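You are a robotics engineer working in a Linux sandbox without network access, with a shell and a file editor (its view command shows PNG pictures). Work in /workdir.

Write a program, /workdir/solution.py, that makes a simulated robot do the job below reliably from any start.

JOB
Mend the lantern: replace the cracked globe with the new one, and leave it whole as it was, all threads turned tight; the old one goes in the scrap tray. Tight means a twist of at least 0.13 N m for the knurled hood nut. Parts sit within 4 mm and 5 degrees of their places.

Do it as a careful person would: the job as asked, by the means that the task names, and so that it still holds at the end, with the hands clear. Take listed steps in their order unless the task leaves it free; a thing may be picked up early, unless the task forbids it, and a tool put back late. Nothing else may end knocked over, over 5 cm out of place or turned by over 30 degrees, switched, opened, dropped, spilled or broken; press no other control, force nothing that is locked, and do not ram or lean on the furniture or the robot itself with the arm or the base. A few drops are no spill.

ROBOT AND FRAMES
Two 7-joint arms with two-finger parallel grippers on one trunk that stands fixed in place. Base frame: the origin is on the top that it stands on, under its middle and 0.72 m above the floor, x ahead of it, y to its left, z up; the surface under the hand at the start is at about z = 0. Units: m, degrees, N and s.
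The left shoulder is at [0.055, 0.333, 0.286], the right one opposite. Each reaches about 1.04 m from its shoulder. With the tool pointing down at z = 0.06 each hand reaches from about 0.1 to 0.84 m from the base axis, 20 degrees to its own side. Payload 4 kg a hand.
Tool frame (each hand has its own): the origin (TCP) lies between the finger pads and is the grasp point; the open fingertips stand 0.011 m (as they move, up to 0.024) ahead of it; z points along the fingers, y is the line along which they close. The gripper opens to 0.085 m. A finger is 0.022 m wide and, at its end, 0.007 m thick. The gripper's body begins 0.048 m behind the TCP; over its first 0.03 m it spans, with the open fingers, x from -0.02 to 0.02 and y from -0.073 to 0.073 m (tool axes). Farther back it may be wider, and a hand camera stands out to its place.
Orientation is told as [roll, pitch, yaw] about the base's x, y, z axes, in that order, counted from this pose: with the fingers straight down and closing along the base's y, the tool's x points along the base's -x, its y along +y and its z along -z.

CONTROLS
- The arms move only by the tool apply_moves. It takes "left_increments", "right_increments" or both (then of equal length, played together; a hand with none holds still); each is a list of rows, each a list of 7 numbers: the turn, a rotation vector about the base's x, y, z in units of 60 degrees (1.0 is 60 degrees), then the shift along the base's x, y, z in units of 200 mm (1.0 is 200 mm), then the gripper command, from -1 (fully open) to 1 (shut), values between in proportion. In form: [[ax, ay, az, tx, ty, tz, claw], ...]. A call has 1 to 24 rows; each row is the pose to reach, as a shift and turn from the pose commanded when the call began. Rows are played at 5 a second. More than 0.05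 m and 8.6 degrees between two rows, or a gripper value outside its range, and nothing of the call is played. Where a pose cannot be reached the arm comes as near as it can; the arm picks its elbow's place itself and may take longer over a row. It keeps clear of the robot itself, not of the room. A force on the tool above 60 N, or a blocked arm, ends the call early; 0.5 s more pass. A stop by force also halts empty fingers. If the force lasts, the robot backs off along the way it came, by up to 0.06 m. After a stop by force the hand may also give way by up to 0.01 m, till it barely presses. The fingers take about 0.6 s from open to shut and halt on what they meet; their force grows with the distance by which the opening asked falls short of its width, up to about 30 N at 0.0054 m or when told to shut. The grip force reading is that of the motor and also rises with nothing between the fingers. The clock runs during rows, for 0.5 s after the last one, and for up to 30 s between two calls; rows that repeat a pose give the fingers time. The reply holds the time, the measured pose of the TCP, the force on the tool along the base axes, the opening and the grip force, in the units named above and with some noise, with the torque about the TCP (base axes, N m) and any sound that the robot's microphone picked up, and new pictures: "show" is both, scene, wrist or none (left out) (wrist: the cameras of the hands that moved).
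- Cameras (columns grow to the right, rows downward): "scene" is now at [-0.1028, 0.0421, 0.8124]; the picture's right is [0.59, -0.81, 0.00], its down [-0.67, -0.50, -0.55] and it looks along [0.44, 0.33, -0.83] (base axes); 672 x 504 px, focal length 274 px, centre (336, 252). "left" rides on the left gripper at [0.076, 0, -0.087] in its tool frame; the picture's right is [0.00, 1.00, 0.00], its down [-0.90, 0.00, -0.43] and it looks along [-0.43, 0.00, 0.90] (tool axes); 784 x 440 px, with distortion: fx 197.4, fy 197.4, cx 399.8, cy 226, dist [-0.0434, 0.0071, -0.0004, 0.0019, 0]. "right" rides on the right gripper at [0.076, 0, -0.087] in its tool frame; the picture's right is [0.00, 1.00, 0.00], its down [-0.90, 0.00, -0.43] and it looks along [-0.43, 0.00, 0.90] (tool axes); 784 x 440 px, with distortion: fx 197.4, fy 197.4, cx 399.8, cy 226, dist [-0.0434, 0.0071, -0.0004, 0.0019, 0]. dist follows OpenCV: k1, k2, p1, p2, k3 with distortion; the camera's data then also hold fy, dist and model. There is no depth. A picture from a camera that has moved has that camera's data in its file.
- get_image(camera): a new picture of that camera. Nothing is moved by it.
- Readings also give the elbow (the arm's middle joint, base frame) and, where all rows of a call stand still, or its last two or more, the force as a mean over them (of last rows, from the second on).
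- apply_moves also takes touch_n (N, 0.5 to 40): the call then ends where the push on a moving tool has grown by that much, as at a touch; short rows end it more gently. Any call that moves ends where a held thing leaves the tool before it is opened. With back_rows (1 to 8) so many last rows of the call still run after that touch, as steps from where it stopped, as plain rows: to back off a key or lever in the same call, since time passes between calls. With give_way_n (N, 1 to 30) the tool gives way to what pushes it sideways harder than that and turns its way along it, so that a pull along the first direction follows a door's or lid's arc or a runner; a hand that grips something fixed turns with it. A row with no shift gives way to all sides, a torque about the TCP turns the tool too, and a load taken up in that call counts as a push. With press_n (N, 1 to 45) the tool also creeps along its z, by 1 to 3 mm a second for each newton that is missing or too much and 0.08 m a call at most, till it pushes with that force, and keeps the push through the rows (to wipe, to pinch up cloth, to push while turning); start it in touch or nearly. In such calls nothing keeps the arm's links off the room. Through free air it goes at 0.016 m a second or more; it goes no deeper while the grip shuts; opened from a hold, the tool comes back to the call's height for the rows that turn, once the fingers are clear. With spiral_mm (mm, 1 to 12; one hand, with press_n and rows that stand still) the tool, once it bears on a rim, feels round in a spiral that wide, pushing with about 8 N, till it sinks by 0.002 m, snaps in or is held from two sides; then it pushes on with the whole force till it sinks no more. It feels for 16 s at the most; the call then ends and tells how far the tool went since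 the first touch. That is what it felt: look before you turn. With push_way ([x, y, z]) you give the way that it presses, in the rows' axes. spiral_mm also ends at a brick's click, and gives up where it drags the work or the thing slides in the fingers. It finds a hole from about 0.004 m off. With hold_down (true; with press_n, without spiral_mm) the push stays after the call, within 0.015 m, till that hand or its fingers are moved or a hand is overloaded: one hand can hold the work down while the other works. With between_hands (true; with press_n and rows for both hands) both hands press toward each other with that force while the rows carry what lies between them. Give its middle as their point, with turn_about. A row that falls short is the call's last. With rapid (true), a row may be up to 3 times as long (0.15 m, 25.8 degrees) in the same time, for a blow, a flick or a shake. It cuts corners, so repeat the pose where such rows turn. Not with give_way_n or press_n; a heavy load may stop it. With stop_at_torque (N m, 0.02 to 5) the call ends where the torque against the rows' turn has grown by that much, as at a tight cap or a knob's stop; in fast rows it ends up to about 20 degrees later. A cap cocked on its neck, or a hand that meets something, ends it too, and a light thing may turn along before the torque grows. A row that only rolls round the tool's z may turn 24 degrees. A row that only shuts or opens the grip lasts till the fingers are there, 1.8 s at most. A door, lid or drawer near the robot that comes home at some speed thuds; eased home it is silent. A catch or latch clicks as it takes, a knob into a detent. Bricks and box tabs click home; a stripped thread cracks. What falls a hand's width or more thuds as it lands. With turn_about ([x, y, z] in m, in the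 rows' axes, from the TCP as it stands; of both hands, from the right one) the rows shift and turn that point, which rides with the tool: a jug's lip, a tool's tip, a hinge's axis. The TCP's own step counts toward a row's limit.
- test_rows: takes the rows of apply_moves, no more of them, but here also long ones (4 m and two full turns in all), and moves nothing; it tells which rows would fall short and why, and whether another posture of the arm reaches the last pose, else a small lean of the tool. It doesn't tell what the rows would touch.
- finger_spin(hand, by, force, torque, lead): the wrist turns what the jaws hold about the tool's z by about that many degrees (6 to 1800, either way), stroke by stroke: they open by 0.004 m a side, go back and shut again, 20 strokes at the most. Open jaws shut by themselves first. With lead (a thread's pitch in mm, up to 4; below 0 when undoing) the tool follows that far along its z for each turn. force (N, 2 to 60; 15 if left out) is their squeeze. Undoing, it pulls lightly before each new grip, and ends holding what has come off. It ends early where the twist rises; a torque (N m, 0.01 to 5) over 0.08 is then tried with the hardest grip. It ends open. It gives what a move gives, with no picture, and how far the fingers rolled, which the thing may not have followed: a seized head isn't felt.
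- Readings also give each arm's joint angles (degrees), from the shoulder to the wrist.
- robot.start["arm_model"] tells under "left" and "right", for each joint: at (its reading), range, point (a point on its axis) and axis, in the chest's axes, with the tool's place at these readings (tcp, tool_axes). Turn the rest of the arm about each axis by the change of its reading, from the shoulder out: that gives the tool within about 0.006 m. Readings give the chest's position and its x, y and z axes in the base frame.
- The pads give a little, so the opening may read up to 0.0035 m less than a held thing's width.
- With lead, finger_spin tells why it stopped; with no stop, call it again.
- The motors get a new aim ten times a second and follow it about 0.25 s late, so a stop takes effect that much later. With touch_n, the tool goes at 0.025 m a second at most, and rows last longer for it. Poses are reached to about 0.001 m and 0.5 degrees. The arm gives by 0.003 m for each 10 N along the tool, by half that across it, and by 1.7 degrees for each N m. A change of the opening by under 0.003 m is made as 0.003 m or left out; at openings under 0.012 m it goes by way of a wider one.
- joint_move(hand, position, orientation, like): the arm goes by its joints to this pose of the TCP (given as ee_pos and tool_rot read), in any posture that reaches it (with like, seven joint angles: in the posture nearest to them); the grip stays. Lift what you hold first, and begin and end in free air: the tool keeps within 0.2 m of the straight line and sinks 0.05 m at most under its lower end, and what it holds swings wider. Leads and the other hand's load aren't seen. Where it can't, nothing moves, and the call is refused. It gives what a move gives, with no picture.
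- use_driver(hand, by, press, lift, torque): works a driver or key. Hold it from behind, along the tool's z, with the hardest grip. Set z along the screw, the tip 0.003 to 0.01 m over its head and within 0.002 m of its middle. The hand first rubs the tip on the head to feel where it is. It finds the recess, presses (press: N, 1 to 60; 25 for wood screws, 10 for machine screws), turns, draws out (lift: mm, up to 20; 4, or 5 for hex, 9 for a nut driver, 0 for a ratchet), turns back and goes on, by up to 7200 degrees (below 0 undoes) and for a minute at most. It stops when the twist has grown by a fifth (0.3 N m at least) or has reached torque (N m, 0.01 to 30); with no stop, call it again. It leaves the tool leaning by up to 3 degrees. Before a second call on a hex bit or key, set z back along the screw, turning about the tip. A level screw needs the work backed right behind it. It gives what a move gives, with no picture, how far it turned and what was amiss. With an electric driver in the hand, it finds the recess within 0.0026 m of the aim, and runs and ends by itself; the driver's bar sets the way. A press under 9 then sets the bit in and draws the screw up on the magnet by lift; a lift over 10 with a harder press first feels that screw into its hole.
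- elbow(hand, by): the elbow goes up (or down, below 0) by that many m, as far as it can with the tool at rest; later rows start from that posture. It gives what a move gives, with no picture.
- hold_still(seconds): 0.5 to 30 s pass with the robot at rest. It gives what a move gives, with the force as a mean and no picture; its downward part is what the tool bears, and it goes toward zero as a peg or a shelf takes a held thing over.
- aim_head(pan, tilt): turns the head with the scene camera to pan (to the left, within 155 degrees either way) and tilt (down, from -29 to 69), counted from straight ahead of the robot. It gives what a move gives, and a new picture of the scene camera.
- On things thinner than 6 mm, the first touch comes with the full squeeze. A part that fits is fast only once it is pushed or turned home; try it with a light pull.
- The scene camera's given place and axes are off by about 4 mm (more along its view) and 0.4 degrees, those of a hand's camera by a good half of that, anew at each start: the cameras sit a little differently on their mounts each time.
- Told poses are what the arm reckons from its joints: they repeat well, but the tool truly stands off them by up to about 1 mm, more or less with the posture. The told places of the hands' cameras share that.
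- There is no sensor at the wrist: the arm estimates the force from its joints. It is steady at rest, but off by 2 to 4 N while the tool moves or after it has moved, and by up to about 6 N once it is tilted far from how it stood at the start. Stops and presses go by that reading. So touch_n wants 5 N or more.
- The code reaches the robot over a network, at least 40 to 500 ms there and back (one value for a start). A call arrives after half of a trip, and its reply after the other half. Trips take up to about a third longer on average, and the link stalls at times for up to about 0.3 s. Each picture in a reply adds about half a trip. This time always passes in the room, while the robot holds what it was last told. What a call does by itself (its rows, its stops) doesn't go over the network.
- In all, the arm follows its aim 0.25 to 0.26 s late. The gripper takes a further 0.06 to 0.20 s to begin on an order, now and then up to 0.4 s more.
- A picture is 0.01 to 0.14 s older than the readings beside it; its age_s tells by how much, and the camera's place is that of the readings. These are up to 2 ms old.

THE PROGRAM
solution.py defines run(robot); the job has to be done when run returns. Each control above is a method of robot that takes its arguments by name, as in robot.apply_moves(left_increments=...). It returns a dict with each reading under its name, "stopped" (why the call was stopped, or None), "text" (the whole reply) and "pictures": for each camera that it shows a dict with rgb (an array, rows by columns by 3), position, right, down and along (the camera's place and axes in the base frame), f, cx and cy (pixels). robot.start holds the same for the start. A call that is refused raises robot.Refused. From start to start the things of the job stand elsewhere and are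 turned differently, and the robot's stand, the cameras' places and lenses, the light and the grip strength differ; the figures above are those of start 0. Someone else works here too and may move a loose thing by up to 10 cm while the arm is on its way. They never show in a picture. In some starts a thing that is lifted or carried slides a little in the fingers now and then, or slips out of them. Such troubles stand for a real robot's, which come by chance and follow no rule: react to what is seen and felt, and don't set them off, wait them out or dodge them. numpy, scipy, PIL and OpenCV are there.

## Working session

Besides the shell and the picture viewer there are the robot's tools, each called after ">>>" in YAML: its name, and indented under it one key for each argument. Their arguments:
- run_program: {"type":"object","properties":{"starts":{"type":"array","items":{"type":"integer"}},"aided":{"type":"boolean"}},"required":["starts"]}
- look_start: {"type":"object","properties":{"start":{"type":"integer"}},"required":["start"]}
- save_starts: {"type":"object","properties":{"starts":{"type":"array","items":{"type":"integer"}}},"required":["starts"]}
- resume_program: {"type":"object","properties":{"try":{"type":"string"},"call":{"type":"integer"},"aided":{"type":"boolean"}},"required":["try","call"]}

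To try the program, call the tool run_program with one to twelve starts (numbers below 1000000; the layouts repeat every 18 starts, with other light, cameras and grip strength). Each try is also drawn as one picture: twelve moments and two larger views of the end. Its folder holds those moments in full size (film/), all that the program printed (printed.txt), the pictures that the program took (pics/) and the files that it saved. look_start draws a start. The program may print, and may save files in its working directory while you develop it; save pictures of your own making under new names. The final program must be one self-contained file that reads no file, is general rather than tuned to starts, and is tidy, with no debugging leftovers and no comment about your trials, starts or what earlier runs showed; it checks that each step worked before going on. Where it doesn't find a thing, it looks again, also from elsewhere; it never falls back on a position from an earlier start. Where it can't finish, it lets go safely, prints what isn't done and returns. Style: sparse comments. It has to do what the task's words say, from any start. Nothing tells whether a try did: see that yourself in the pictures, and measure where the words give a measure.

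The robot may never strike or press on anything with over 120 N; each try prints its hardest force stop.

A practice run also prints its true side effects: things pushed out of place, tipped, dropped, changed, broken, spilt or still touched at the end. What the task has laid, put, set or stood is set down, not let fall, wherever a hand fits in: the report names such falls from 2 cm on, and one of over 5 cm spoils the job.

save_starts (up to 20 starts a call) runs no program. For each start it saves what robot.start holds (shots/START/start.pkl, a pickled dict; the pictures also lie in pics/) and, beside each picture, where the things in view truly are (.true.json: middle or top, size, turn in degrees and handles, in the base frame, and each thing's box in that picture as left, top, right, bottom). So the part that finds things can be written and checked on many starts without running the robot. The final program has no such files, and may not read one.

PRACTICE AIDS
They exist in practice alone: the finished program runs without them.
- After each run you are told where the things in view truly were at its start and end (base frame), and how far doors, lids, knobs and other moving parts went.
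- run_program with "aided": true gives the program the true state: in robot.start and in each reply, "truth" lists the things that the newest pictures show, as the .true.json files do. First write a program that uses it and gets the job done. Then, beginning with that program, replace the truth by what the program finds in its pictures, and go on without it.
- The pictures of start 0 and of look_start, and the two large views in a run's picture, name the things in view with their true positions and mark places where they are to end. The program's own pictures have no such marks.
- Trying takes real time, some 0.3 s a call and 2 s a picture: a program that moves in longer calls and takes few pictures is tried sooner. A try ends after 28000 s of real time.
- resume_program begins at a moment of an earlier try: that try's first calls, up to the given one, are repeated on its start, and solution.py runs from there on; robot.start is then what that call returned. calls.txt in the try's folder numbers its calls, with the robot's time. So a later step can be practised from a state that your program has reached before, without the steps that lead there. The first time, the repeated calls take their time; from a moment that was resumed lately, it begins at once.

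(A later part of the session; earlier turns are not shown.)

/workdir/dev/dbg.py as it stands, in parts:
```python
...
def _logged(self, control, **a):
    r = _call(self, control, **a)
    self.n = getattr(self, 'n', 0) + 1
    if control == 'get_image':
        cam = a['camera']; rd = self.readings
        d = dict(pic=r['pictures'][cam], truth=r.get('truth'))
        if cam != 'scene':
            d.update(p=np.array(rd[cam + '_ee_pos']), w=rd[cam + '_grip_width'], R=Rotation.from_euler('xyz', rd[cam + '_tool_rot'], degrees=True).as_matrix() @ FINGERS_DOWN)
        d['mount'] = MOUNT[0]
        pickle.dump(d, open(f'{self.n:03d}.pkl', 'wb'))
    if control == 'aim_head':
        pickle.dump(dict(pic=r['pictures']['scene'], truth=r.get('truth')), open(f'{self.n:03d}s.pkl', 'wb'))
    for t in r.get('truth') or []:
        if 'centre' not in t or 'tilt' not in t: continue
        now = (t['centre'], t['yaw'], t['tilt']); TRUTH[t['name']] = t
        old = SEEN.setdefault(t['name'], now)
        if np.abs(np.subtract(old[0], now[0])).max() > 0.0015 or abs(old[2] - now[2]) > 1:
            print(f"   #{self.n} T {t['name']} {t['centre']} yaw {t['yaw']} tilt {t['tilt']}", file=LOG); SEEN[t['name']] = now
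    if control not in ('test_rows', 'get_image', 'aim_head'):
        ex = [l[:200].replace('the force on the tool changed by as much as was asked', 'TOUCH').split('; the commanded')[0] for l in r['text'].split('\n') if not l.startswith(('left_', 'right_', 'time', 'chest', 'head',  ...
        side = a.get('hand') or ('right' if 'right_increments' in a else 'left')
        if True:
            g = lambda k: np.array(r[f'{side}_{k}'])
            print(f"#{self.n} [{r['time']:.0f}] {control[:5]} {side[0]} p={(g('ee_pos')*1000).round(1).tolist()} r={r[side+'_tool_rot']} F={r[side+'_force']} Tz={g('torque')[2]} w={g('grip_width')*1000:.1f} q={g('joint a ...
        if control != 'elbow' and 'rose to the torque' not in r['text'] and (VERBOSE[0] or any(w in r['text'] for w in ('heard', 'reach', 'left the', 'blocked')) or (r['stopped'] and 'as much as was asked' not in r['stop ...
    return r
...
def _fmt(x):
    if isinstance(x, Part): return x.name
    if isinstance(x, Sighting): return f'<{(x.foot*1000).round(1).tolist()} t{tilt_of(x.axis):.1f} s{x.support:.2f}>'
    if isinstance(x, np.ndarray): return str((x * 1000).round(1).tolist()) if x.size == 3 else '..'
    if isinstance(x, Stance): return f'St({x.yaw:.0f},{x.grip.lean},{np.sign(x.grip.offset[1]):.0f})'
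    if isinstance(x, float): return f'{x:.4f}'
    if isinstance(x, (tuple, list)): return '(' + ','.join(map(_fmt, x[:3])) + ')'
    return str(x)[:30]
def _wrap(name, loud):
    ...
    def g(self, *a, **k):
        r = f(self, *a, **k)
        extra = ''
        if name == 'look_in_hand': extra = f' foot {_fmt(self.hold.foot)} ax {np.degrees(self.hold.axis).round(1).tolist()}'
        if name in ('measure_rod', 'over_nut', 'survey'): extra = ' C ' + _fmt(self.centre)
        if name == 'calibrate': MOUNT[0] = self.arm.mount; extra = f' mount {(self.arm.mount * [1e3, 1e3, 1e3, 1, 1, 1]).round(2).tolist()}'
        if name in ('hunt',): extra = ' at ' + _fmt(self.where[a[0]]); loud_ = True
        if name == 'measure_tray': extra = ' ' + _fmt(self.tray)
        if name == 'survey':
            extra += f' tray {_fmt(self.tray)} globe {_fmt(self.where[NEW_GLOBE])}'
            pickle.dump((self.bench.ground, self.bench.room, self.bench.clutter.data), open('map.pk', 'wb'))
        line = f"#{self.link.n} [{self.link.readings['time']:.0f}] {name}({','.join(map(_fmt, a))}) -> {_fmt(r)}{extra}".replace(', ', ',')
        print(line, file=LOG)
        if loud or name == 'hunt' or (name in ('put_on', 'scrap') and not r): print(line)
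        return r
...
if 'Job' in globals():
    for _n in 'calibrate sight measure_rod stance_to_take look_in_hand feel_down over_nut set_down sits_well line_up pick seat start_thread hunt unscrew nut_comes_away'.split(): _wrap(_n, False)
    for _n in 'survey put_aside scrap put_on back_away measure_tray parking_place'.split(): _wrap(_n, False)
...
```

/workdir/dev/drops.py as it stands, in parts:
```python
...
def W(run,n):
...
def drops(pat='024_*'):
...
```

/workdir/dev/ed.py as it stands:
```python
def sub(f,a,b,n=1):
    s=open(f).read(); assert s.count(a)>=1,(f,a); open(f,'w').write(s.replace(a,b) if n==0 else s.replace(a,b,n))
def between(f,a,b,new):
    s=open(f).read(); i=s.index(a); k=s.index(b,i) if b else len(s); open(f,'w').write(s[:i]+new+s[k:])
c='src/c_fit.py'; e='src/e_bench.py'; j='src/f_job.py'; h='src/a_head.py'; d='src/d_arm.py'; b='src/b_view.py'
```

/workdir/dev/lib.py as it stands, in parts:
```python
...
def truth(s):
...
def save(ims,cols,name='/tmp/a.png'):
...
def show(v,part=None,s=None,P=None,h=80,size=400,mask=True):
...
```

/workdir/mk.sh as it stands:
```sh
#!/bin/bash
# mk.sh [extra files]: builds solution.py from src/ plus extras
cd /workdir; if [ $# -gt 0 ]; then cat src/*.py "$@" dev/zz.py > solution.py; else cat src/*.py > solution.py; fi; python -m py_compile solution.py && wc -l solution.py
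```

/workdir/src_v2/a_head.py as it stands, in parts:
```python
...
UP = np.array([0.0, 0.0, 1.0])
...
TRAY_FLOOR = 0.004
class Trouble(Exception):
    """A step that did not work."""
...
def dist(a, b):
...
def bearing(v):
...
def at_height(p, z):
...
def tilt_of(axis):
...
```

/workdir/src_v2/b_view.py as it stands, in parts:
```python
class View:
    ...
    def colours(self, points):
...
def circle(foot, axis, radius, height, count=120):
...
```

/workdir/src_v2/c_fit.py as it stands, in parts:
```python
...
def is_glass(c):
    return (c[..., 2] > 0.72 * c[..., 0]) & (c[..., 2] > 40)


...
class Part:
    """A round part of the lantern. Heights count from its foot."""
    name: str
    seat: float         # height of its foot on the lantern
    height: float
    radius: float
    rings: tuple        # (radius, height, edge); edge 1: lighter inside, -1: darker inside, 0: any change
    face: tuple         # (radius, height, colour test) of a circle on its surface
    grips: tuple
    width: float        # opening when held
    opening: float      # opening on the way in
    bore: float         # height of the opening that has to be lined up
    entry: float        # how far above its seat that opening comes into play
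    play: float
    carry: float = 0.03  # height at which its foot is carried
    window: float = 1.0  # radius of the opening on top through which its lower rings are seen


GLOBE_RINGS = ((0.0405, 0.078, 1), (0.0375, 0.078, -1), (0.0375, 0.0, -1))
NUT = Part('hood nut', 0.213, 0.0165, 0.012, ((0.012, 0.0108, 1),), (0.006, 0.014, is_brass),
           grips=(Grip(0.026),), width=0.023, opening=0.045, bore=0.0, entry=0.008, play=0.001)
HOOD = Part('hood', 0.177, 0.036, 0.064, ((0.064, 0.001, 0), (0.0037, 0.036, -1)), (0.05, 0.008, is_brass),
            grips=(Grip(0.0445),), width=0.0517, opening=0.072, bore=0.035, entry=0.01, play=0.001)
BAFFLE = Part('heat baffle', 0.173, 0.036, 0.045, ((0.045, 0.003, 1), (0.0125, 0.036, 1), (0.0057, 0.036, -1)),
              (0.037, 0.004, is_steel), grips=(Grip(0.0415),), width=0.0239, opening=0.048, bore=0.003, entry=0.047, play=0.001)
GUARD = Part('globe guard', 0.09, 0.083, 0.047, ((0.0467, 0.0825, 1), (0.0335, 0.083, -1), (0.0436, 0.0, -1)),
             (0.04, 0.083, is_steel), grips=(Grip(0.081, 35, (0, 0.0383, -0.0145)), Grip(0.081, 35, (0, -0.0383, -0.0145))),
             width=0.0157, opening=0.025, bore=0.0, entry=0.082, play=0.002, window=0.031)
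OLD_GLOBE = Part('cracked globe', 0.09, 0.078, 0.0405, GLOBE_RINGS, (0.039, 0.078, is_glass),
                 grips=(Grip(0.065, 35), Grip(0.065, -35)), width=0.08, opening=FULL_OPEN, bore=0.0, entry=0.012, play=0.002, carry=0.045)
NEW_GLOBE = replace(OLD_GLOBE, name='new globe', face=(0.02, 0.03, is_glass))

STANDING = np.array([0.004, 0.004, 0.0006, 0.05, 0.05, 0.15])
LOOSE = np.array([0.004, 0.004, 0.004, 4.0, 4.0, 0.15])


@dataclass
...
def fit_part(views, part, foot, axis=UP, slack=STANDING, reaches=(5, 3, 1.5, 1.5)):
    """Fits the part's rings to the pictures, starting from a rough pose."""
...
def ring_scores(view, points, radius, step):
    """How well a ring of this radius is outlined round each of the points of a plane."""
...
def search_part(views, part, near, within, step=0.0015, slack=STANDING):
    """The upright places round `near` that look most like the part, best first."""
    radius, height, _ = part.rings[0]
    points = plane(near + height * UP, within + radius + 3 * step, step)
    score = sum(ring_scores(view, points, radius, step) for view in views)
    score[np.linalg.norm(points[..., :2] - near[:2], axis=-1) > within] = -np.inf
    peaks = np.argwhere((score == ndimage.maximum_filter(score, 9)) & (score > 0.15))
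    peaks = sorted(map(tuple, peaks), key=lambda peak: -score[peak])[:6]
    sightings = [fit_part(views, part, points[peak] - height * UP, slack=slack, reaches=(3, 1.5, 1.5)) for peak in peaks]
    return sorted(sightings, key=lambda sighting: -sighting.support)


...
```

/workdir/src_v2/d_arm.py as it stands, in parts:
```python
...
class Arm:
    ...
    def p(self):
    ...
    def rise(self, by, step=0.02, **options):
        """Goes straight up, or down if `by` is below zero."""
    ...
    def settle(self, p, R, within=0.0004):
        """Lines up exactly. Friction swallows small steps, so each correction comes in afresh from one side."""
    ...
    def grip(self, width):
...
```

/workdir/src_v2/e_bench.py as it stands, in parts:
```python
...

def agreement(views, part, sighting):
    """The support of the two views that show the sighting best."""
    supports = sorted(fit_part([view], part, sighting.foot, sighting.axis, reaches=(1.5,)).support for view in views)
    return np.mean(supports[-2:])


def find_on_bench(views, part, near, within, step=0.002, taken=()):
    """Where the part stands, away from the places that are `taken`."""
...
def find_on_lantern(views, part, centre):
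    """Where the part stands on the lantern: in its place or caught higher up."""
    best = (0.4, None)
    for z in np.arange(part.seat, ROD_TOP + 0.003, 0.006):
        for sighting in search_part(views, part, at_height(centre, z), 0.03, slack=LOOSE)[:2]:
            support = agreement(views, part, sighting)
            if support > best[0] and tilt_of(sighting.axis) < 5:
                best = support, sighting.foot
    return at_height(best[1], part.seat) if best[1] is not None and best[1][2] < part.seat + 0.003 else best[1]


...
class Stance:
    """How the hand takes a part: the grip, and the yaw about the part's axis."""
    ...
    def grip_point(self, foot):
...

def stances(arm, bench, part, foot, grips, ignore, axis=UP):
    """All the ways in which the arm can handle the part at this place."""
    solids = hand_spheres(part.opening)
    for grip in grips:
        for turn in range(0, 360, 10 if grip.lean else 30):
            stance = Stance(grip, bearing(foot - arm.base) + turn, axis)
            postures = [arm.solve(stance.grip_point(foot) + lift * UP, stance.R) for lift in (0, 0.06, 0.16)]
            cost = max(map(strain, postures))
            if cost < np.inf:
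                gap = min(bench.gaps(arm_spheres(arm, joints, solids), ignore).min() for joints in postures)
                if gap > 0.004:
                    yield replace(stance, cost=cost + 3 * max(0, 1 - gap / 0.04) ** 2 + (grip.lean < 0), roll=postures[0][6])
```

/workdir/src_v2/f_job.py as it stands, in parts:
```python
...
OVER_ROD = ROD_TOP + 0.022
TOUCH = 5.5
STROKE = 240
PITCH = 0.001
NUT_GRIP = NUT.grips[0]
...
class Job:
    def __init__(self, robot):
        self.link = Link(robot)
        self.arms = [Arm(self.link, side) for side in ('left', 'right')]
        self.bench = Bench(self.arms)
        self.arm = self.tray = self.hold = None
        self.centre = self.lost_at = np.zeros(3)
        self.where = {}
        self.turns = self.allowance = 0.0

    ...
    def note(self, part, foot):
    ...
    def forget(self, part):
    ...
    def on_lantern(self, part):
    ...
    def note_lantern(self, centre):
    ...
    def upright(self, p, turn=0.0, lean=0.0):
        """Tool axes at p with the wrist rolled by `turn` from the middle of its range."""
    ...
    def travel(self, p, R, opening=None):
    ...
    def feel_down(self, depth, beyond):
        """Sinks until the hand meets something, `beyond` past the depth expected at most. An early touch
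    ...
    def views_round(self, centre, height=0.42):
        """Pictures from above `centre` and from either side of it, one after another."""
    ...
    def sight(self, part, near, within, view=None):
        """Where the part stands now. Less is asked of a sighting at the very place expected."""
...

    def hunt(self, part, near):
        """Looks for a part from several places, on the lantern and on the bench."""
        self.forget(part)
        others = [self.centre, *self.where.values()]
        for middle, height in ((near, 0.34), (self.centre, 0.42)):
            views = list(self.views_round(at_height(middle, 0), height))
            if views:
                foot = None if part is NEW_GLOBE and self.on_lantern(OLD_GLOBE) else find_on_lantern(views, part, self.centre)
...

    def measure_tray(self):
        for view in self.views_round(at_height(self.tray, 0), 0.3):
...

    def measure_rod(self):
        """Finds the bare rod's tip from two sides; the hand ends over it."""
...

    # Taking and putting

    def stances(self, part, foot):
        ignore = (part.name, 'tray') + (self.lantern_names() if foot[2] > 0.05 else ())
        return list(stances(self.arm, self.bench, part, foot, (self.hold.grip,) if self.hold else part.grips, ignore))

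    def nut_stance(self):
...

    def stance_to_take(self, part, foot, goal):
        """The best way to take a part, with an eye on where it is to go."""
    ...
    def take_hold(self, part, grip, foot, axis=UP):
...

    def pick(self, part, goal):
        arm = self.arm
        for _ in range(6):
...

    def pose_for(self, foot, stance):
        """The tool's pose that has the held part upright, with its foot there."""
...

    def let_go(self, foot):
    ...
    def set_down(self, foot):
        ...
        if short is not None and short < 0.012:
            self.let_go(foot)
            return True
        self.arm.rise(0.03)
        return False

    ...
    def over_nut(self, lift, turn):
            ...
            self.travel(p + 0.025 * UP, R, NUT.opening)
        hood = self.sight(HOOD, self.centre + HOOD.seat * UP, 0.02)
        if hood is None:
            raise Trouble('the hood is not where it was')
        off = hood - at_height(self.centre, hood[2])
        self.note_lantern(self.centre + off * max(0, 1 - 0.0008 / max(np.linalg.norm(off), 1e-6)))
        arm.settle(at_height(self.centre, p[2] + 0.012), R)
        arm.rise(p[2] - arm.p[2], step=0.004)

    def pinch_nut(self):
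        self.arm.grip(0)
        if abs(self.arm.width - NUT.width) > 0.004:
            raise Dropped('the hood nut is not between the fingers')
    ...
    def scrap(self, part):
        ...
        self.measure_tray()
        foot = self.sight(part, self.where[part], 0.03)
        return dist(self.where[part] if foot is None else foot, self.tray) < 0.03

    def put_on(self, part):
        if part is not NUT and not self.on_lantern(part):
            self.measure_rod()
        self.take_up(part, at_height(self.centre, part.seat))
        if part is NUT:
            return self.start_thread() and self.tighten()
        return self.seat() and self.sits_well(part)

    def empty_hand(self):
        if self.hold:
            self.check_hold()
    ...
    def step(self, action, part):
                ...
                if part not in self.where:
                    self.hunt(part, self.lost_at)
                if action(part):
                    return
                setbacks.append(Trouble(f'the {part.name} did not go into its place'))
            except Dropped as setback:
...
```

```bash
cd /workdir && grep -n 'globe guard' runs/025_start39/log.txt | cut -c1-150 | head -30
```

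```text
168:#132 [290] stance_to_take(globe guard,[254.6,282.5,90.0],None) -> St(236,35,1)
173:#137 [298] sight(globe guard,[254.6,282.5,90.0],0.0200) -> [254.9,282.7,90.0]
178:#140 [304] pick(globe guard,None) -> None
180:   #141 T globe guard [0.255, 0.283, 0.152] yaw -136.0 tilt 0
182:   #142 T globe guard [0.255, 0.283, 0.285] yaw -136.0 tilt 0
184:   #143 T globe guard [0.515, 0.528, 0.092] yaw -99.0 tilt 0
186:   #144 T globe guard [0.614, 0.623, 0.071] yaw -84.0 tilt 0
190:   #147 T globe guard [0.615, 0.623, 0.042] yaw -84.0 tilt 0
196:#149 [328] put_aside(globe guard) -> True
282:#210 [431] stance_to_take(globe guard,[614.6,622.5,0.0],[254.9,281.7,90.0]) -> St(288,35,1)
287:#215 [441] sight(globe guard,[614.6,622.5,0.0],0.1400) -> [615.3,623.2,0.0]
288:   #216 T globe guard [0.613, 0.625, 0.042] yaw -84.0 tilt 0
290:   #217 T globe guard [0.593, 0.647, 0.042] yaw -84.0 tilt 0
291:#217 [443] sight(globe guard,[615.3,623.2,0.0],0.0200) -> [606.3,632.6,0.0]
292:#217 [443] stance_to_take(globe guard,[606.3,632.6,0.0],[254.9,281.7,90.0]) -> St(289,35,1)
293:   #218 T globe guard [0.552, 0.692, 0.042] yaw -84.0 tilt 0
295:#219 [447] sight(globe guard,[606.3,632.6,0.0],0.1400) -> [552.1,691.3,0.0]
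296:#219 [447] stance_to_take(globe guard,[552.1,691.3,0.0],[254.9,281.7,90.0]) -> St(296,35,1)
298:#221 [450] sight(globe guard,[552.1,691.3,0.0],0.1400) -> [552.3,691.2,0.0]
300:#223 [452] sight(globe guard,[552.3,691.2,0.0],0.0200) -> [552.0,691.6,0.0]
305:#226 [458] pick(globe guard,[254.9,281.7,90.0]) -> None
306:   #227 T globe guard [0.552, 0.692, 0.062] yaw -84.0 tilt 0
308:   #228 T globe guard [0.551, 0.692, 0.072] yaw -84.0 tilt 0
310:   #229 T globe guard [0.494, 0.471, 0.149] yaw -110.0 tilt 6
312:   #230 T globe guard [0.257, 0.287, 0.283] yaw -146.0 tilt 6
315:   #232 T globe guard [0.254, 0.282, 0.278] yaw -146.0 tilt 0
317:   #233 T globe guard [0.254, 0.283, 0.224] yaw -146.0 tilt 0
319:   #234 T globe guard [0.253, 0.282, 0.218] yaw -146.0 tilt 1
322:   #235 T globe guard [0.253, 0.283, 0.132] yaw -146.0 tilt 0
328:#238 [481] sits_well(globe guard) -> True
```

```bash
cd /workdir; cat dev/drops.py | head -20; python - <<'E'
exec(open('/workdir/dev/drops.py').read())
ims=[W('025_start65',n).picture['rgb'] for n in (202,205,137+1,183+1,234-1,287)]
save(ims,2)
E
```

```text
exec(open('/workdir/dev/lib.py').read())
import re,os,ast
PARTS={p.name:p for p in (NUT,HOOD,BAFFLE,GUARD,OLD_GLOBE,NEW_GLOBE)}
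def W(run,n):
    d=pickle.load(open(f'/workdir/runs/{run}/{n:03d}.pkl','rb')); return V(f'{run}/{n:03d}',fix=d['mount'])
def drops(pat='024_*'):
    out=[]
    for log in sorted(glob.glob(f'/workdir/runs/{pat}/log.txt')):
        run=log.split('/')[-2]
        nums=sorted(os.path.basename(x)[:-4] for x in glob.glob(f'/workdir/runs/{run}/[0-9]*.pkl'))
        for l in open(log):
            m=re.match(r'DROP (.*?) (away|back|hover|REAL).*? (\d+) (\{.*)',l)
            if not m: continue
            n0=int(m[3]); t=ast.literal_eval(m[4]); later=[x for x in nums if int(x[:3])>n0]
            k=[i for i,x in enumerate(later) if x.endswith('s')][0]
            far=[int(x) for x in later[:k]]
            close=[int(x) for x in later[k+1:k+4] if not x.endswith('s')]
            close=[n for n in close if dist(W(run,n).d['p'],t['centre'])<.004]
            out.append(dict(run=run,part=PARTS[m[1]],t=t,far=far,close=close,c=np.array(t['centre'])))
    return outTraceback (most recent call last):
  File "<stdin>", line 2, in <module>
  File "<string>", line 5, in W
FileNotFoundError: [Errno 2] No such file or directory: '/workdir/runs/025_start65/287.pkl'
```

View /tmp/a.png

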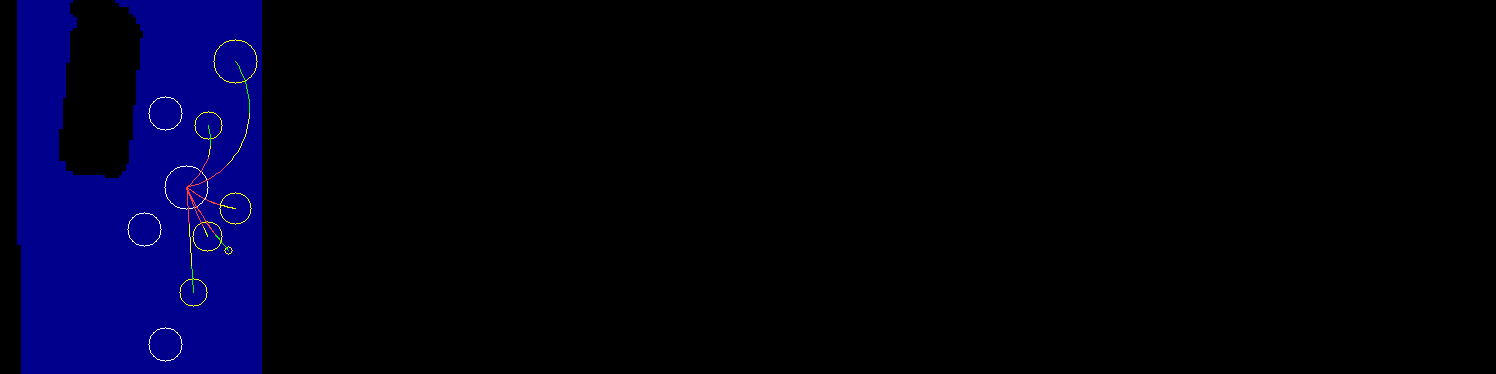

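```bash
cd /workdir && python - <<'E'
exec(open('/workdir/dev/drops.py').read())
ims=[W('025_start65',n).picture['rgb'] for n in (202,205,138,233)]
save(ims,2)
E
```

```text
(no output)
```

View /tmp/a.png

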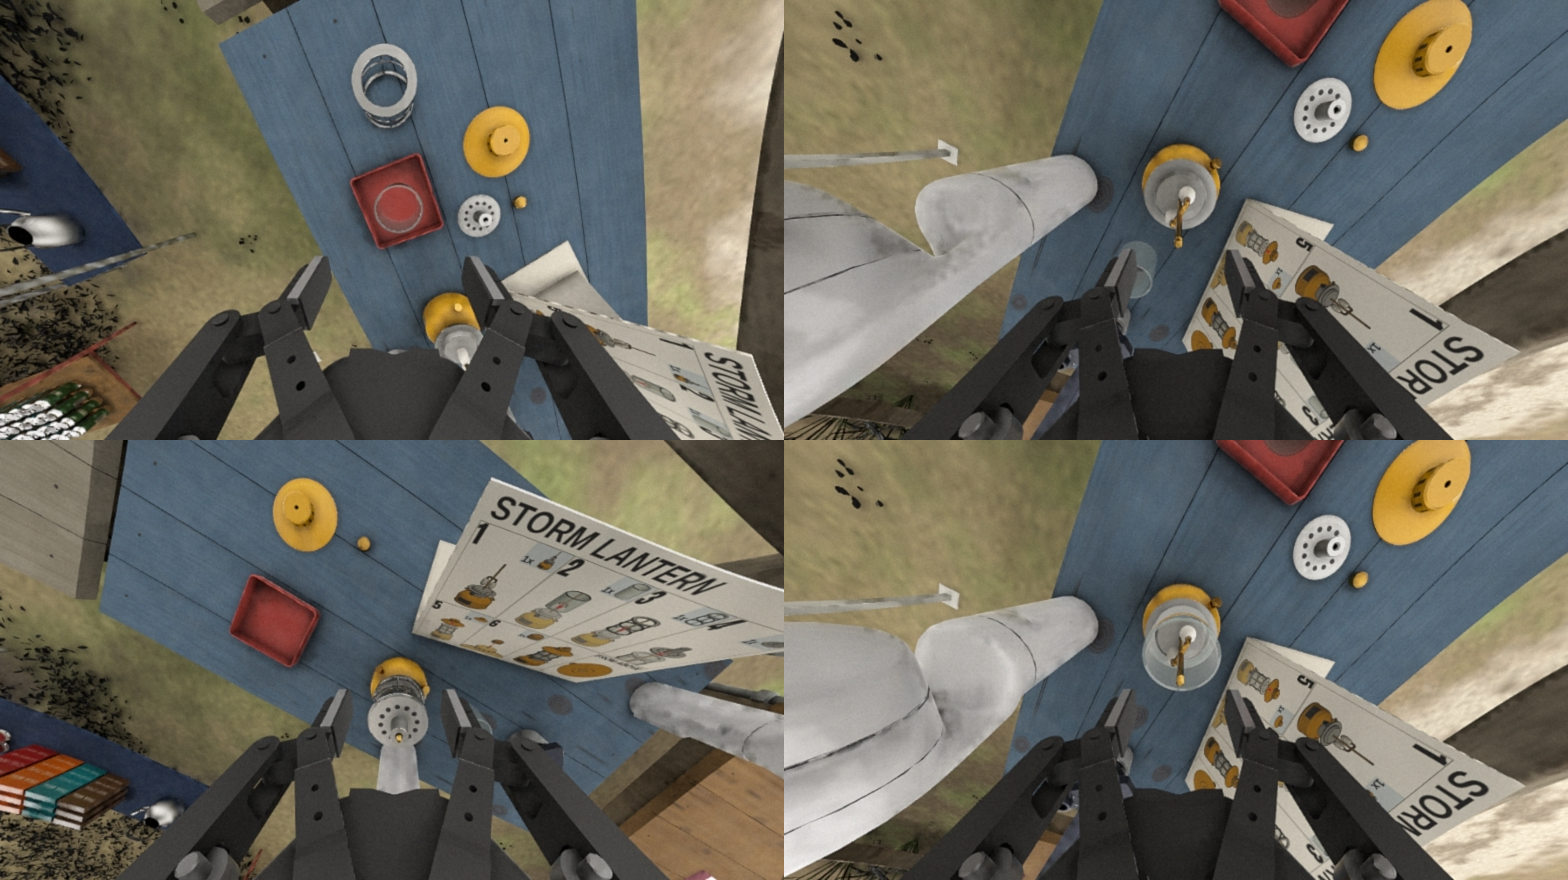

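```bash
cd /workdir && cat > /tmp/t.py <<'E'
exec(open('/workdir/dev/drops.py').read())
anyc=lambda c: np.ones(c.shape[:-1],bool)
ims=[]
for log in sorted(glob.glob('/workdir/runs/025_*/log.txt')):
    run=log.split('/')[-2]; L=open(log).read()
    m=re.findall(r'#(\d+) \S+ sight\(cracked globe,\[(.*?)\],0.0300\) -> (.*)',L)[0]
    v=W(run,int(m[0])); near=np.array(eval(m[1]))/1000
    P=replace(OLD_GLOBE,face=(0.039,0.078,anyc))
    S=search_part([v],P,near,0.03); s=S[0]
    col=v.colours(circle(s.foot,UP,.039,.078,40)); 
    m2=re.findall(r'#(\d+) \S+ measure_rod\(\) -> None C \[(.*?)\]',L)[0]; C=np.array(eval(m2[1]))/1000; v2=W(run,int(m2[0]))
    sc={}
    for z in (.086,.09):
      for r in np.arange(.044,.056,.002):
        q=Part('p',z,0,r,((r,0.0,0),),(0.03,0,anyc),(),0,0,0,0,0); f=fit_part([v2],q,at_height(C,z),slack=np.array([.0003,.0003,.0001,.01,.01,.1]),reaches=(1.5,))
        sc[(z,round(r,3))]=f.support
    k=sorted(sc,key=lambda k:-sc[k])[:2]
    print(run[4:],m[2][:4],[round(x.support,2) for x in S[:3]],round(dist(s.foot,near)*1000,1),'b/r',np.percentile(col[:,2]/col[:,0],[20,40]).round(2),[(a[0],float(a[1]),round(sc[a],2)) for a in k])
    if len(ims)<4: ims.append(show(v2,P=C+.1*UP,h=60,size=380,mask=False))
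save(ims,4)
E
python /tmp/t.py
```

```text
start38 [114 [0.8, 0.2, 0.16] 0.3 b/r [0.71 0.74] [(0.086, 0.05, 0.92), (0.09, 0.05, 0.92)]
start39 None [0.63, 0.12] 1.8 b/r [0.67 0.69] [(0.09, 0.05, 0.88), (0.086, 0.05, 0.55)]
start41 [140 [0.74, 0.18] 0.4 b/r [0.82 0.84] [(0.09, 0.05, 0.87), (0.086, 0.05, 0.83)]
start43 None [0.71, 0.12] 0.4 b/r [0.69 0.71] [(0.09, 0.05, 0.9), (0.086, 0.05, 0.87)]
start45 None [0.75, 0.19, 0.1] 1.8 b/r [0.64 0.65] [(0.09, 0.05, 0.9), (0.086, 0.05, 0.72)]
start47 [453 [0.67] 0.6 b/r [0.7  0.75] [(0.086, 0.05, 0.86), (0.09, 0.05, 0.84)]
start62 [437 [0.77, 0.2] 0.5 b/r [0.74 0.76] [(0.086, 0.05, 0.91), (0.09, 0.05, 0.9)]
start63 [436 [0.76, 0.2] 0.7 b/r [0.74 0.76] [(0.09, 0.05, 0.89), (0.086, 0.05, 0.52)]
start64 [114 [0.78, 0.17] 0.8 b/r [0.7  0.72] [(0.09, 0.05, 0.93), (0.086, 0.05, 0.72)]
start65 None [0.68, 0.14] 0.3 b/r [0.7  0.72] [(0.09, 0.05, 0.9), (0.086, 0.05, 0.84)]
```

View /tmp/a.png

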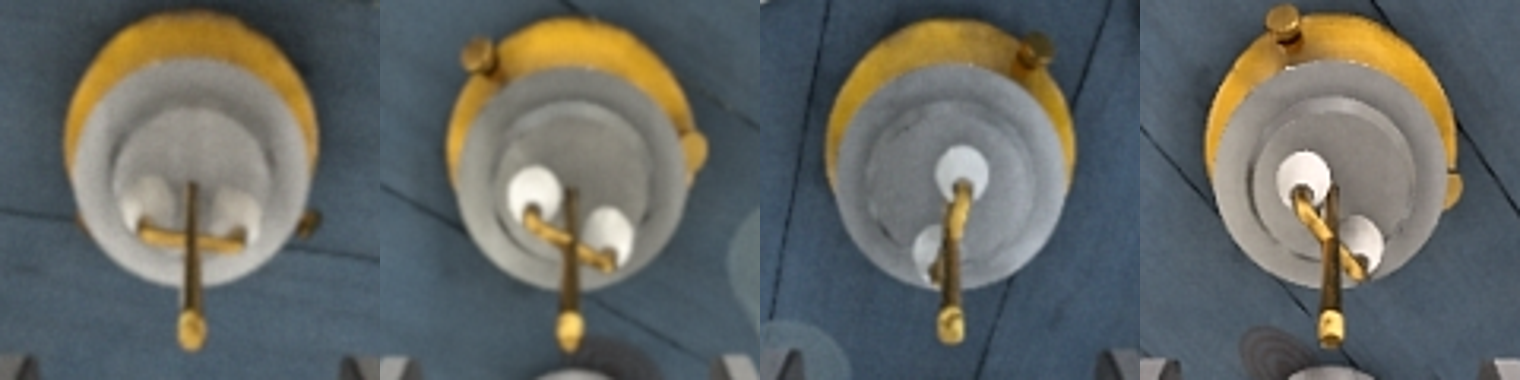

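```bash
cd /workdir && python - <<'E'
exec(open('/workdir/dev/ed.py').read())
sub(c,"(c[..., 2] > 0.72 * c[..., 0]) & (c[..., 2] > 40)","(c[..., 2] > 0.57 * c[..., 0]) & (c[..., 2] > 40)")
sub(c,"""NEW_GLOBE = replace(OLD_GLOBE, name='new globe', face=(0.02, 0.03, is_glass))
""","""NEW_GLOBE = replace(OLD_GLOBE, name='new globe', face=(0.02, 0.03, is_glass))
PLATE = replace(OLD_GLOBE, name='globe plate', height=0.0, rings=((0.05, 0.0, 0),), face=(0.043, 0.0, is_glass))
""")
sub(e,"""def stances(arm, bench, part, foot, grips, ignore, axis=UP):
    \"\"\"All the ways in which the arm can handle the part at this place.\"\"\"
""","""def stances(arm, bench, part, foot, grips, ignore, habit, axis=UP):
    \"\"\"All the ways in which the arm can handle the part at this place; `habit` is preferred.\"\"\"
""")
sub(e,"Stance(grip, bearing(foot - arm.base) + turn, axis)","Stance(grip, (habit.yaw if habit else bearing(foot - arm.base)) + turn, axis)")
sub(e,"""                    yield replace(stance, cost=cost + 3 * max(0, 1 - gap / 0.04) ** 2 + (grip.lean < 0), roll=postures[0][6])
""","""                    cost += 3 * max(0, 1 - gap / 0.04) ** 2 + (grip.lean < 0) + 3 * bool(habit and (turn or grip != habit.grip))
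                    yield replace(stance, cost=cost, roll=postures[0][6])
""")
sub(j,"TOUCH = 5.5\n","TOUCH = 5.5\nSQUEEZE = 0.009\n")
sub(j,"        self.where = {}\n","        self.where, self.habits = {}, {}\n")
sub(j,"""        return list(stances(self.arm, self.bench, part, foot, (self.hold.grip,) if self.hold else part.grips, ignore))
""","""        grips = (self.hold.grip,) if self.hold else part.grips
        return list(stances(self.arm, self.bench, part, foot, grips, ignore, self.habits.get((part, foot[2] > 0.05))))

    def remember(self, part, foot, stance):
        \"\"\"With the same stances on the way back, a part ends turned as it was.\"\"\"
        if part in (HOOD, BAFFLE, GUARD):
            self.habits.setdefault((part, foot[2] > 0.05), stance)
""")
between(j,"    def pick(self, part, goal):","    def pose_for(",'''    def close_in(self, part, stance, hover):
        """Comes down over the part, looking at each stage. Tells whether it has stayed where it was."""
        stages = ((0.1, 0.14, 0.012), (hover, 0.02, 0.006 + 0.006 * self.on_lantern(part)), (None, 0.02, 0.002))
        for lift, within, slack in stages[self.on_lantern(part):]:
            foot = self.where[part]
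            if lift:
                self.travel(stance.grip_point(foot) + lift * UP, stance.R, part.opening)
            else:
                self.arm.settle(stance.grip_point(foot) + hover * UP, stance.R, 0.0006)
            seen = self.sight(part, foot, within)
            if seen is None:
                self.hunt(part, foot)
                return False
            self.note(part, seen)
            if dist(seen, foot) > slack:
                return False
        return True

    def pick(self, part, goal):
        arm = self.arm
        for _ in range(8):
            stance = self.stance_to_take(part, self.where[part], goal)
            if stance is None:
                raise Trouble(f'the hand has no room to take the {part.name}')
            hover = 0.04 if stance.grip.lean else 0.03
            if not self.close_in(part, stance, hover):
                continue
            foot = self.where[part]
            arm.settle(stance.grip_point(foot) + hover * UP, stance.R, 0.001)
            short = self.feel_down(arm.p[2] - stance.grip_point(foot)[2], 0)
            if short is None or short < 0.0015:
                arm.grip(part.width - SQUEEZE)
                if abs(arm.width - part.width) < 0.004:
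                    self.remember(part, foot, stance)
                    return self.take_hold(part, stance.grip, foot)
                arm.grip(part.opening)
            arm.rise(hover + 0.02)
        raise Trouble(f'the {part.name} could not be picked up')

''')
sub(j,"""            self.let_go(foot)
            return True
        self.arm.rise(0.03)""","""            self.remember(self.hold.part, foot, stance)
            self.let_go(foot)
            return True
        self.arm.rise(0.03)""")
sub(j,"        self.arm.grip(0)\n","        self.arm.grip(NUT.width - SQUEEZE)\n")
sub(j,"""        self.forget(part)
        self.arm.rise(max(0.02, 0.3 - self.arm.p[2]), step=0.015)
        self.arm.grip(0.06)
""","""        self.forget(part)
        self.arm.grip(part.opening)
        self.arm.rise(max(0.02, 0.3 - self.arm.p[2]), step=0.015)
        self.arm.grip(0.06)
""")
sub(j,"""        foot = self.sight(part, self.where[part], 0.03)
        return dist(self.where[part] if foot is None else foot, self.tray) < 0.03
""","""        if self.sight(part, self.where[part], 0.01) is None:
            self.hunt(part, self.tray)
        return dist(self.where[part], self.tray) < 0.035
""")
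between(j,"    def hunt(self, part, near):","    def measure_tray(",'''    def follow_lantern(self, views):
        """Finds the lantern again by whatever is topmost on it."""
        for part in (HOOD, BAFFLE, GUARD, PLATE):
            foot = find_on_bench(views, part, at_height(self.centre, part.seat), 0.15, 0.0015)
            if foot is not None:
                return self.note_lantern(foot if dist(foot, self.centre) > 0.005 else self.centre)

    def hunt(self, part, near):
        """Looks for a part from several places, on the lantern and on the bench."""
        self.forget(part)
        for middle, height in ((near, 0.34), (self.centre, 0.42)):
            views = list(self.views_round(at_height(middle, 0), height))
            if views:
                self.follow_lantern(views)
                foot = None if part is NEW_GLOBE and self.on_lantern(OLD_GLOBE) else find_on_lantern(views, part, self.centre)
                if foot is None:
                    foot = find_on_bench(views, part, at_height(middle, 0), 0.5, 0.0015, [self.centre, *self.where.values()])
                if foot is not None:
                    return self.note(part, foot + TRAY_FLOOR * UP * (dist(foot, self.tray) < 0.06))
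        raise Trouble(f'the {part.name} was not found')

''')
sub(j,"""        hood = self.sight(HOOD, self.centre + HOOD.seat * UP, 0.02)
        if hood is None:
            raise Trouble('the hood is not where it was')
        off = hood - at_height(self.centre, hood[2])
        self.note_lantern(self.centre + off * max(0, 1 - 0.0008 / max(np.linalg.norm(off), 1e-6)))
        arm.settle(at_height(self.centre, p[2] + 0.012), R)""","""        self.measure_hood()
        arm.settle(at_height(self.centre, p[2] + 0.012), R)""")
sub(j,"""    # Taking and putting
""",'''    def measure_hood(self):
        """Follows the seated hood, from just above it, by as much as it is off beyond its play on the rod."""
        hood = self.sight(HOOD, self.centre + HOOD.seat * UP, 0.02)
        if hood is None:
            raise Trouble('the hood is not where it was')
        off = at_height(hood - self.centre, 0)
        self.note_lantern(self.centre + off * max(0, 1 - 0.0008 / max(np.linalg.norm(off), 1e-6)))

    # Taking and putting
''')
sub(j,"""        if part is not NUT and not self.on_lantern(part):
            self.measure_rod()
""","""        if part is NUT:
            self.travel(self.centre + 0.265 * UP, self.upright(self.centre), NUT.opening)
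            self.measure_hood()
        elif not self.on_lantern(part):
            self.measure_rod()
""")
sub(j,"""                    self.hunt(part, self.lost_at)
                if action(part):""","""                    self.hunt(part, self.lost_at)
                elif setbacks:
                    self.follow_lantern(list(self.views_round(self.centre)))
                if action(part):""")
E
grep -n "def find_on_bench" -A9 src/e_bench.py; sed -n '/def step/,/raise setbacks/p' src/f_job.py
```

```text
33:def find_on_bench(views, part, near, within, step=0.002, taken=()):
34-    """Where the part stands, away from the places that are `taken`."""
35-    best = (0.5, None)
36-    for sighting in search_part(views, part, near, within, step):
37-        support = agreement(views, part, sighting)
38-        if support > best[0] and all(dist(sighting.foot, foot) > 0.03 for foot in taken):
39-            best = support, at_height(sighting.foot, near[2])
40-    return best[1]
41-
42-
    def step(self, action, part):
        """Tries a step until it has worked; a part that slips out is found and taken up again."""
        setbacks = []
        while len(setbacks) < 10 and sum(not isinstance(setback, Dropped) for setback in setbacks) < 4:
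            try:
                self.empty_hand()
                if part not in self.where:
                    self.hunt(part, self.lost_at)
                elif setbacks:
                    self.follow_lantern(list(self.views_round(self.centre)))
                if action(part):
                    return
                setbacks.append(Trouble(f'the {part.name} did not go into its place'))
            except Dropped as setback:
                setbacks.append(setback)
                self.back_away(part)
            except Trouble as setback:
                setbacks.append(setback)
        raise setbacks[-1]
```

```bash
cd /workdir && python - <<'E'
exec(open('/workdir/dev/ed.py').read())
sub(c,"    score = sum(ring_scores(view, points, radius, step) for view in views)\n","    score = sum((ring_scores(view, points, radius, step) for view in views), np.zeros(points.shape[:2]))\n")
E
cat > dev/hunt_test.py <<'E'
exec(open('/workdir/dev/drops.py').read())
from multiprocessing import Pool
def one(d):
    views=[W(d['run'],n) for n in d['far']]; s=int(d['run'].split('start')[1])%18; C=at_height(truth(s)['lantern hood']['centre'],0); part=d['part']
    top=None
    for p in (HOOD,BAFFLE,GUARD,PLATE):
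        f=find_on_bench(views,p,at_height(C,p.seat),.15,.0015)
        if f is not None: top=f'{p.name[:9]} {dist(f,C)*1000:.0f}'; break
    f=find_on_lantern(views,part,C)
    return f"{d['run'][9:]} {part.name[:9]} v{len(views)} true d{dist(d['c'],C)*1000:.0f} z{d['c'][2]*1000:.0f} t{d['t']['tilt']} | top {top} | on {None if f is None else (round(dist(f,C)*1000),round(f[2]*1000))}"
if __name__=='__main__':
    with Pool(2) as P:
        for l in P.imap(one,drops()): print(l,flush=True)
E
timeout 570 python dev/hunt_test.py
```

```text
50 hood nut v6 true d202 z11 t88 | top hood 1 | on None
50 hood v6 true d1 z195 t0 | top hood 2 | on (2, 177)
50 hood v6 true d253 z18 t0 | top heat baff 1 | on None
50 heat baff v6 true d151 z22 t132 | top globe gua 1 | on (2, 173)
50 globe gua v6 true d149 z56 t22 | top globe pla 2 | on None
50 cracked g v6 true d320 z44 t90 | top globe pla 2 | on None
50 new globe v6 true d119 z41 t90 | top globe pla 1 | on None
51 hood nut v6 true d93 z8 t0 | top hood 1 | on None
51 hood v6 true d184 z61 t53 | top heat baff 2 | on None
51 heat baff v6 true d167 z21 t133 | top globe gua 1 | on (1, 173)
51 globe gua v6 true d212 z42 t0 | top globe pla 1 | on None
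51 cracked g v5 true d235 z41 t90 | top globe pla 1 | on None
52 hood nut v6 true d107 z8 t0 | top hood 1 | on None
52 hood v6 true d157 z18 t180 | top heat baff 1 | on None
52 heat baff v6 true d0 z191 t0 | top heat baff 1 | on (1, 173)
52 heat baff v6 true d206 z22 t132 | top heat baff 2 | on (2, 173)
53 hood nut v6 true d99 z8 t0 | top hood 3 | on None
53 hood v6 true d195 z18 t0 | top heat baff 3 | on None
53 heat baff v6 true d151 z23 t3 | top heat baff 4 | on (4, 173)
53 globe gua v6 true d269 z42 t180 | top globe pla 2 | on None
53 cracked g v6 true d1918 z-679 t90 | top globe pla 3 | on None
53 new globe v6 true d296 z39 t180 | top globe pla 1 | on (25, 90)
54 hood nut v6 true d181 z8 t0 | top hood 2 | on None
54 hood v6 true d1 z195 t0 | top hood 2 | on (2, 177)
54 hood v6 true d187 z18 t0 | top heat baff 2 | on None
54 heat baff v6 true d225 z26 t11 | top heat baff 2 | on (2, 173)
54 globe gua v6 true d163 z45 t90 | top globe pla 2 | on None
```

```bash
cd /workdir && cat > /tmp/t.py <<'E'
exec(open('/workdir/dev/drops.py').read())
def rings(views,part,C):
    s=fit_part(views,part,at_height(C,part.seat),slack=LOOSE)
    tight=np.array([1e-4,1e-4,1e-4,.01,.01,.15])
    per=[np.mean(sorted(fit_part([v],replace(part,rings=(r,)),s.foot,s.axis,tight,(1.5,)).support for v in views)[-2:]) for r in part.rings]
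    return f"{agreement(views,part,s):.2f} {np.round(per,2)}"
for d in drops():
    if d['part'].name not in ('heat baffle','hood','new globe','cracked globe'): continue
    views=[W(d['run'],n) for n in d['far']]; s=int(d['run'].split('start')[1])%18; C=at_height(truth(s)['lantern hood']['centre'],0)
    on=dist(d['c'],C)<.01
    if d['part'].name in('heat baffle','hood'):
        if d['part'].name=='hood' and on: continue
        print(d['run'][9:],'baffle', 'ON ' if on or d['part'].name=='hood' else 'off',rings(views,BAFFLE,C),'| guard',rings(views,GUARD,C))
    else: print(d['run'][9:],'globe','ON ' if on else 'off',rings(views,NEW_GLOBE,C))
E
timeout 500 python /tmp/t.py | sort -k2,3 | cut -c1-110
```

```text
50 baffle ON  0.71 [0.61 0.72 0.9 ] | guard 0.43 [0.6  0.22 0.14]
51 baffle ON  0.70 [0.72 0.59 0.73] | guard 0.47 [0.89 0.18 0.  ]
52 baffle ON  0.70 [0.72 0.66 0.88] | guard 0.62 [0.74 0.51 0.17]
52 baffle ON  0.75 [0.79 0.57 0.94] | guard 0.49 [0.73 0.29 0.2 ]
53 baffle ON  0.69 [0.72 0.57 0.85] | guard 0.50 [0.85 0.25 0.  ]
54 baffle ON  0.60 [0.65 0.48 0.72] | guard 0.44 [0.78 0.18 0.16]
55 baffle ON  0.79 [0.81 0.68 0.85] | guard 0.57 [0.66 0.48 0.2 ]
59 baffle ON  0.76 [0.84 0.51 0.88] | guard 0.50 [0.66 0.27 0.52]
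59 baffle ON  0.82 [0.83 0.82 0.96] | guard 0.56 [0.68 0.32 0.11]
60 baffle ON  0.78 [0.78 0.76 0.9 ] | guard 0.48 [0.73 0.32 0.28]
62 baffle ON  0.41 [0.38 0.42 0.28] | guard 0.60 [0.67 0.47 0.  ]
50 baffle off 0.31 [0.67 0.13 0.14] | guard 0.87 [0.9  0.84 0.49]
51 baffle off 0.32 [0.63 0.12 0.33] | guard 0.92 [0.96 0.92 0.57]
52 baffle off 0.51 [0.78 0.15 0.28] | guard 0.96 [0.96 0.98 0.7 ]
53 baffle off 0.56 [0.83 0.31 0.35] | guard 0.95 [0.92 0.92 0.35]
54 baffle off 0.60 [0.85 0.14 0.33] | guard 0.88 [0.95 0.93 0.32]
55 baffle off 0.54 [0.88 0.12 0.08] | guard 0.92 [0.94 0.98 0.65]
57 baffle off 0.51 [0.89 0.13 0.31] | guard 0.90 [0.94 0.9  0.4 ]
59 baffle off 0.57 [0.98 0.18 0.12] | guard 0.94 [1.   0.98 0.5 ]
60 baffle off 0.56 [0.83 0.2  0.35] | guard 0.92 [0.97 0.95 0.83]
62 baffle off 0.73 [0.92 0.26 0.24] | guard 0.93 [0.98 0.89 0.46]
50 globe off 0.21 [0.18 0.15 0.34]
50 globe off 0.29 [0.14 0.17 0.41]
51 globe off 0.38 [0.17 0.18 0.75]
53 globe off 0.28 [0.22 0.19 0.47]
53 globe off 0.30 [0.15 0.18 0.49]
54 globe off 0.24 [0.12 0.17 0.4 ]
54 globe off 0.27 [0.19 0.2  0.5 ]
55 globe off 0.27 [0.12 0.06 0.53]
59 globe off 0.35 [0.13 0.2  0.81]
60 globe off 0.28 [0.18 0.19 0.51]
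60 globe off 0.32 [0.14 0.24 0.6 ]
```

```bash
cd /workdir && python - <<'E'
exec(open('/workdir/dev/ed.py').read())
sub(c,"""    window: float = 1.0  # radius of the opening on top through which its lower rings are seen
""","""    window: float = 1.0  # radius of the opening on top through which its lower rings are seen
    telltale: int = 0    # the ring that tells it from the part below it
""")
sub(c,"bore=0.003, entry=0.047, play=0.001)","bore=0.003, entry=0.047, play=0.001, telltale=1)")
sub(c,"LOOSE = np.array([0.004, 0.004, 0.004, 4.0, 4.0, 0.15])\n","LOOSE = np.array([0.004, 0.004, 0.004, 4.0, 4.0, 0.15])\nPINNED = np.array([0.0001, 0.0001, 0.0001, 0.01, 0.01, 0.15])\n")
sub(e,"def agreement(views, part, sighting):","def agreement(views, part, sighting, slack=STANDING):")
sub(e,"sighting.axis, reaches=(1.5,)).support for view in views)","sighting.axis, slack, (1.5,)).support for view in views)")
sub(e,"""    best = (0.4, None)
    for z in""","""    best, telltale = (0.4, None), replace(part, rings=(part.rings[part.telltale],))
    for z in""")
sub(e,"if support > best[0] and tilt_of(sighting.axis) < 5:","if support > best[0] and tilt_of(sighting.axis) < 5 and agreement(views, telltale, sighting, PINNED) > 0.4:")
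E
sed -i 's/for l in P.imap(one,drops())/for l in P.imap(one,[d for d in drops() if d["part"].name in ("heat baffle","new globe") or dist(d["c"],truth(int(d["run"].split("start")[1])%18)["lantern hood"]["centre"])<.02])/' dev/hunt_test.py
timeout 570 python dev/hunt_test.py
```

```text
50 hood v6 true d1 z195 t0 | top hood 2 | on (2, 177)
50 heat baff v6 true d151 z22 t132 | top globe gua 1 | on None
50 new globe v6 true d119 z41 t90 | top globe pla 1 | on None
51 heat baff v6 true d167 z21 t133 | top globe gua 1 | on None
52 heat baff v6 true d0 z191 t0 | top heat baff 1 | on (1, 173)
52 heat baff v6 true d206 z22 t132 | top heat baff 2 | on None
53 heat baff v6 true d151 z23 t3 | top heat baff 4 | on None
53 new globe v6 true d296 z39 t180 | top globe pla 1 | on None
54 hood v6 true d1 z195 t0 | top hood 2 | on (2, 177)
54 heat baff v6 true d225 z26 t11 | top heat baff 2 | on None
54 new globe v6 true d104 z41 t90 | top globe pla 3 | on None
55 hood nut v6 true d0 z227 t0 | top hood 0 | on (0, 218)
55 heat baff v5 true d1902 z-702 t0 | top heat baff 1 | on None
57 hood nut v6 true d1 z227 t0 | top hood 1 | on (1, 220)
57 heat baff v6 true d119 z23 t6 | top globe gua 1 | on None
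59 hood nut v5 true d1 z227 t0 | top hood 1 | on (2, 219)
59 hood v5 true d2 z195 t0 | top hood 1 | on (1, 177)
59 heat baff v5 true d0 z191 t0 | top heat baff 1 | on (1, 173)
59 heat baff v5 true d939 z-702 t0 | top heat baff 2 | on None
59 new globe v5 true d193 z41 t90 | top globe pla 0 | on (24, 90)
60 hood nut v6 true d0 z227 t0 | top hood 1 | on (1, 219)
60 heat baff v6 true d171 z18 t0 | top globe gua 3 | on None
60 new globe v6 true d133 z41 t90 | top globe pla 1 | on None
62 hood v5 true d1 z195 t0 | top hood 0 | on (0, 177)
62 heat baff v3 true d178 z18 t0 | top heat baff 2 | on None
62 globe gua v5 true d1 z132 t0 | top heat baff 1 | on (2, 90)
```

```bash
cd /workdir && python - <<'E'
exec(open('/workdir/dev/ed.py').read())
sub(e,"at_height(centre, z), 0.03, slack=LOOSE)[:2]","at_height(centre, z), 0.014, slack=LOOSE)[:2]")
sub('dev/dbg.py',"'calibrate sight measure_rod","'calibrate follow_lantern close_in sight measure_rod")
sub('dev/dbg.py',"if name in ('measure_rod', 'over_nut', 'survey')","if name in ('measure_rod', 'over_nut', 'survey', 'follow_lantern')")
sub('dev/dbg.py',"(name in ('put_on', 'scrap') and not r)","(name in ('put_on', 'scrap', 'close_in') and not r)")
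sub('dev/dbg.py',"    return str(x)[:30]","    return 'V' if isinstance(x, View) else str(x)[:30]")
sub('dev/dbg.py',"and 'as much as was asked' not in r['stopped'])","and 'as much as was asked' not in r['stopped'] and 'torque grew' not in r['stopped'])")
E
./mk.sh dev/dbg.py; python dev/sim.py 8
```

```text
1537 solution.py
8 hood :8.7/n15/2s hood:8.5/n17/2s heat :7.5/n11/1s globe:9.0/n17/6s crack:7.8/n12/1s new g:8.9/n10/1s globe:12.6/n17/1s heat :7.4/n10/0s hood:11.4/n17/0s hood :9.0/n17/0s
```

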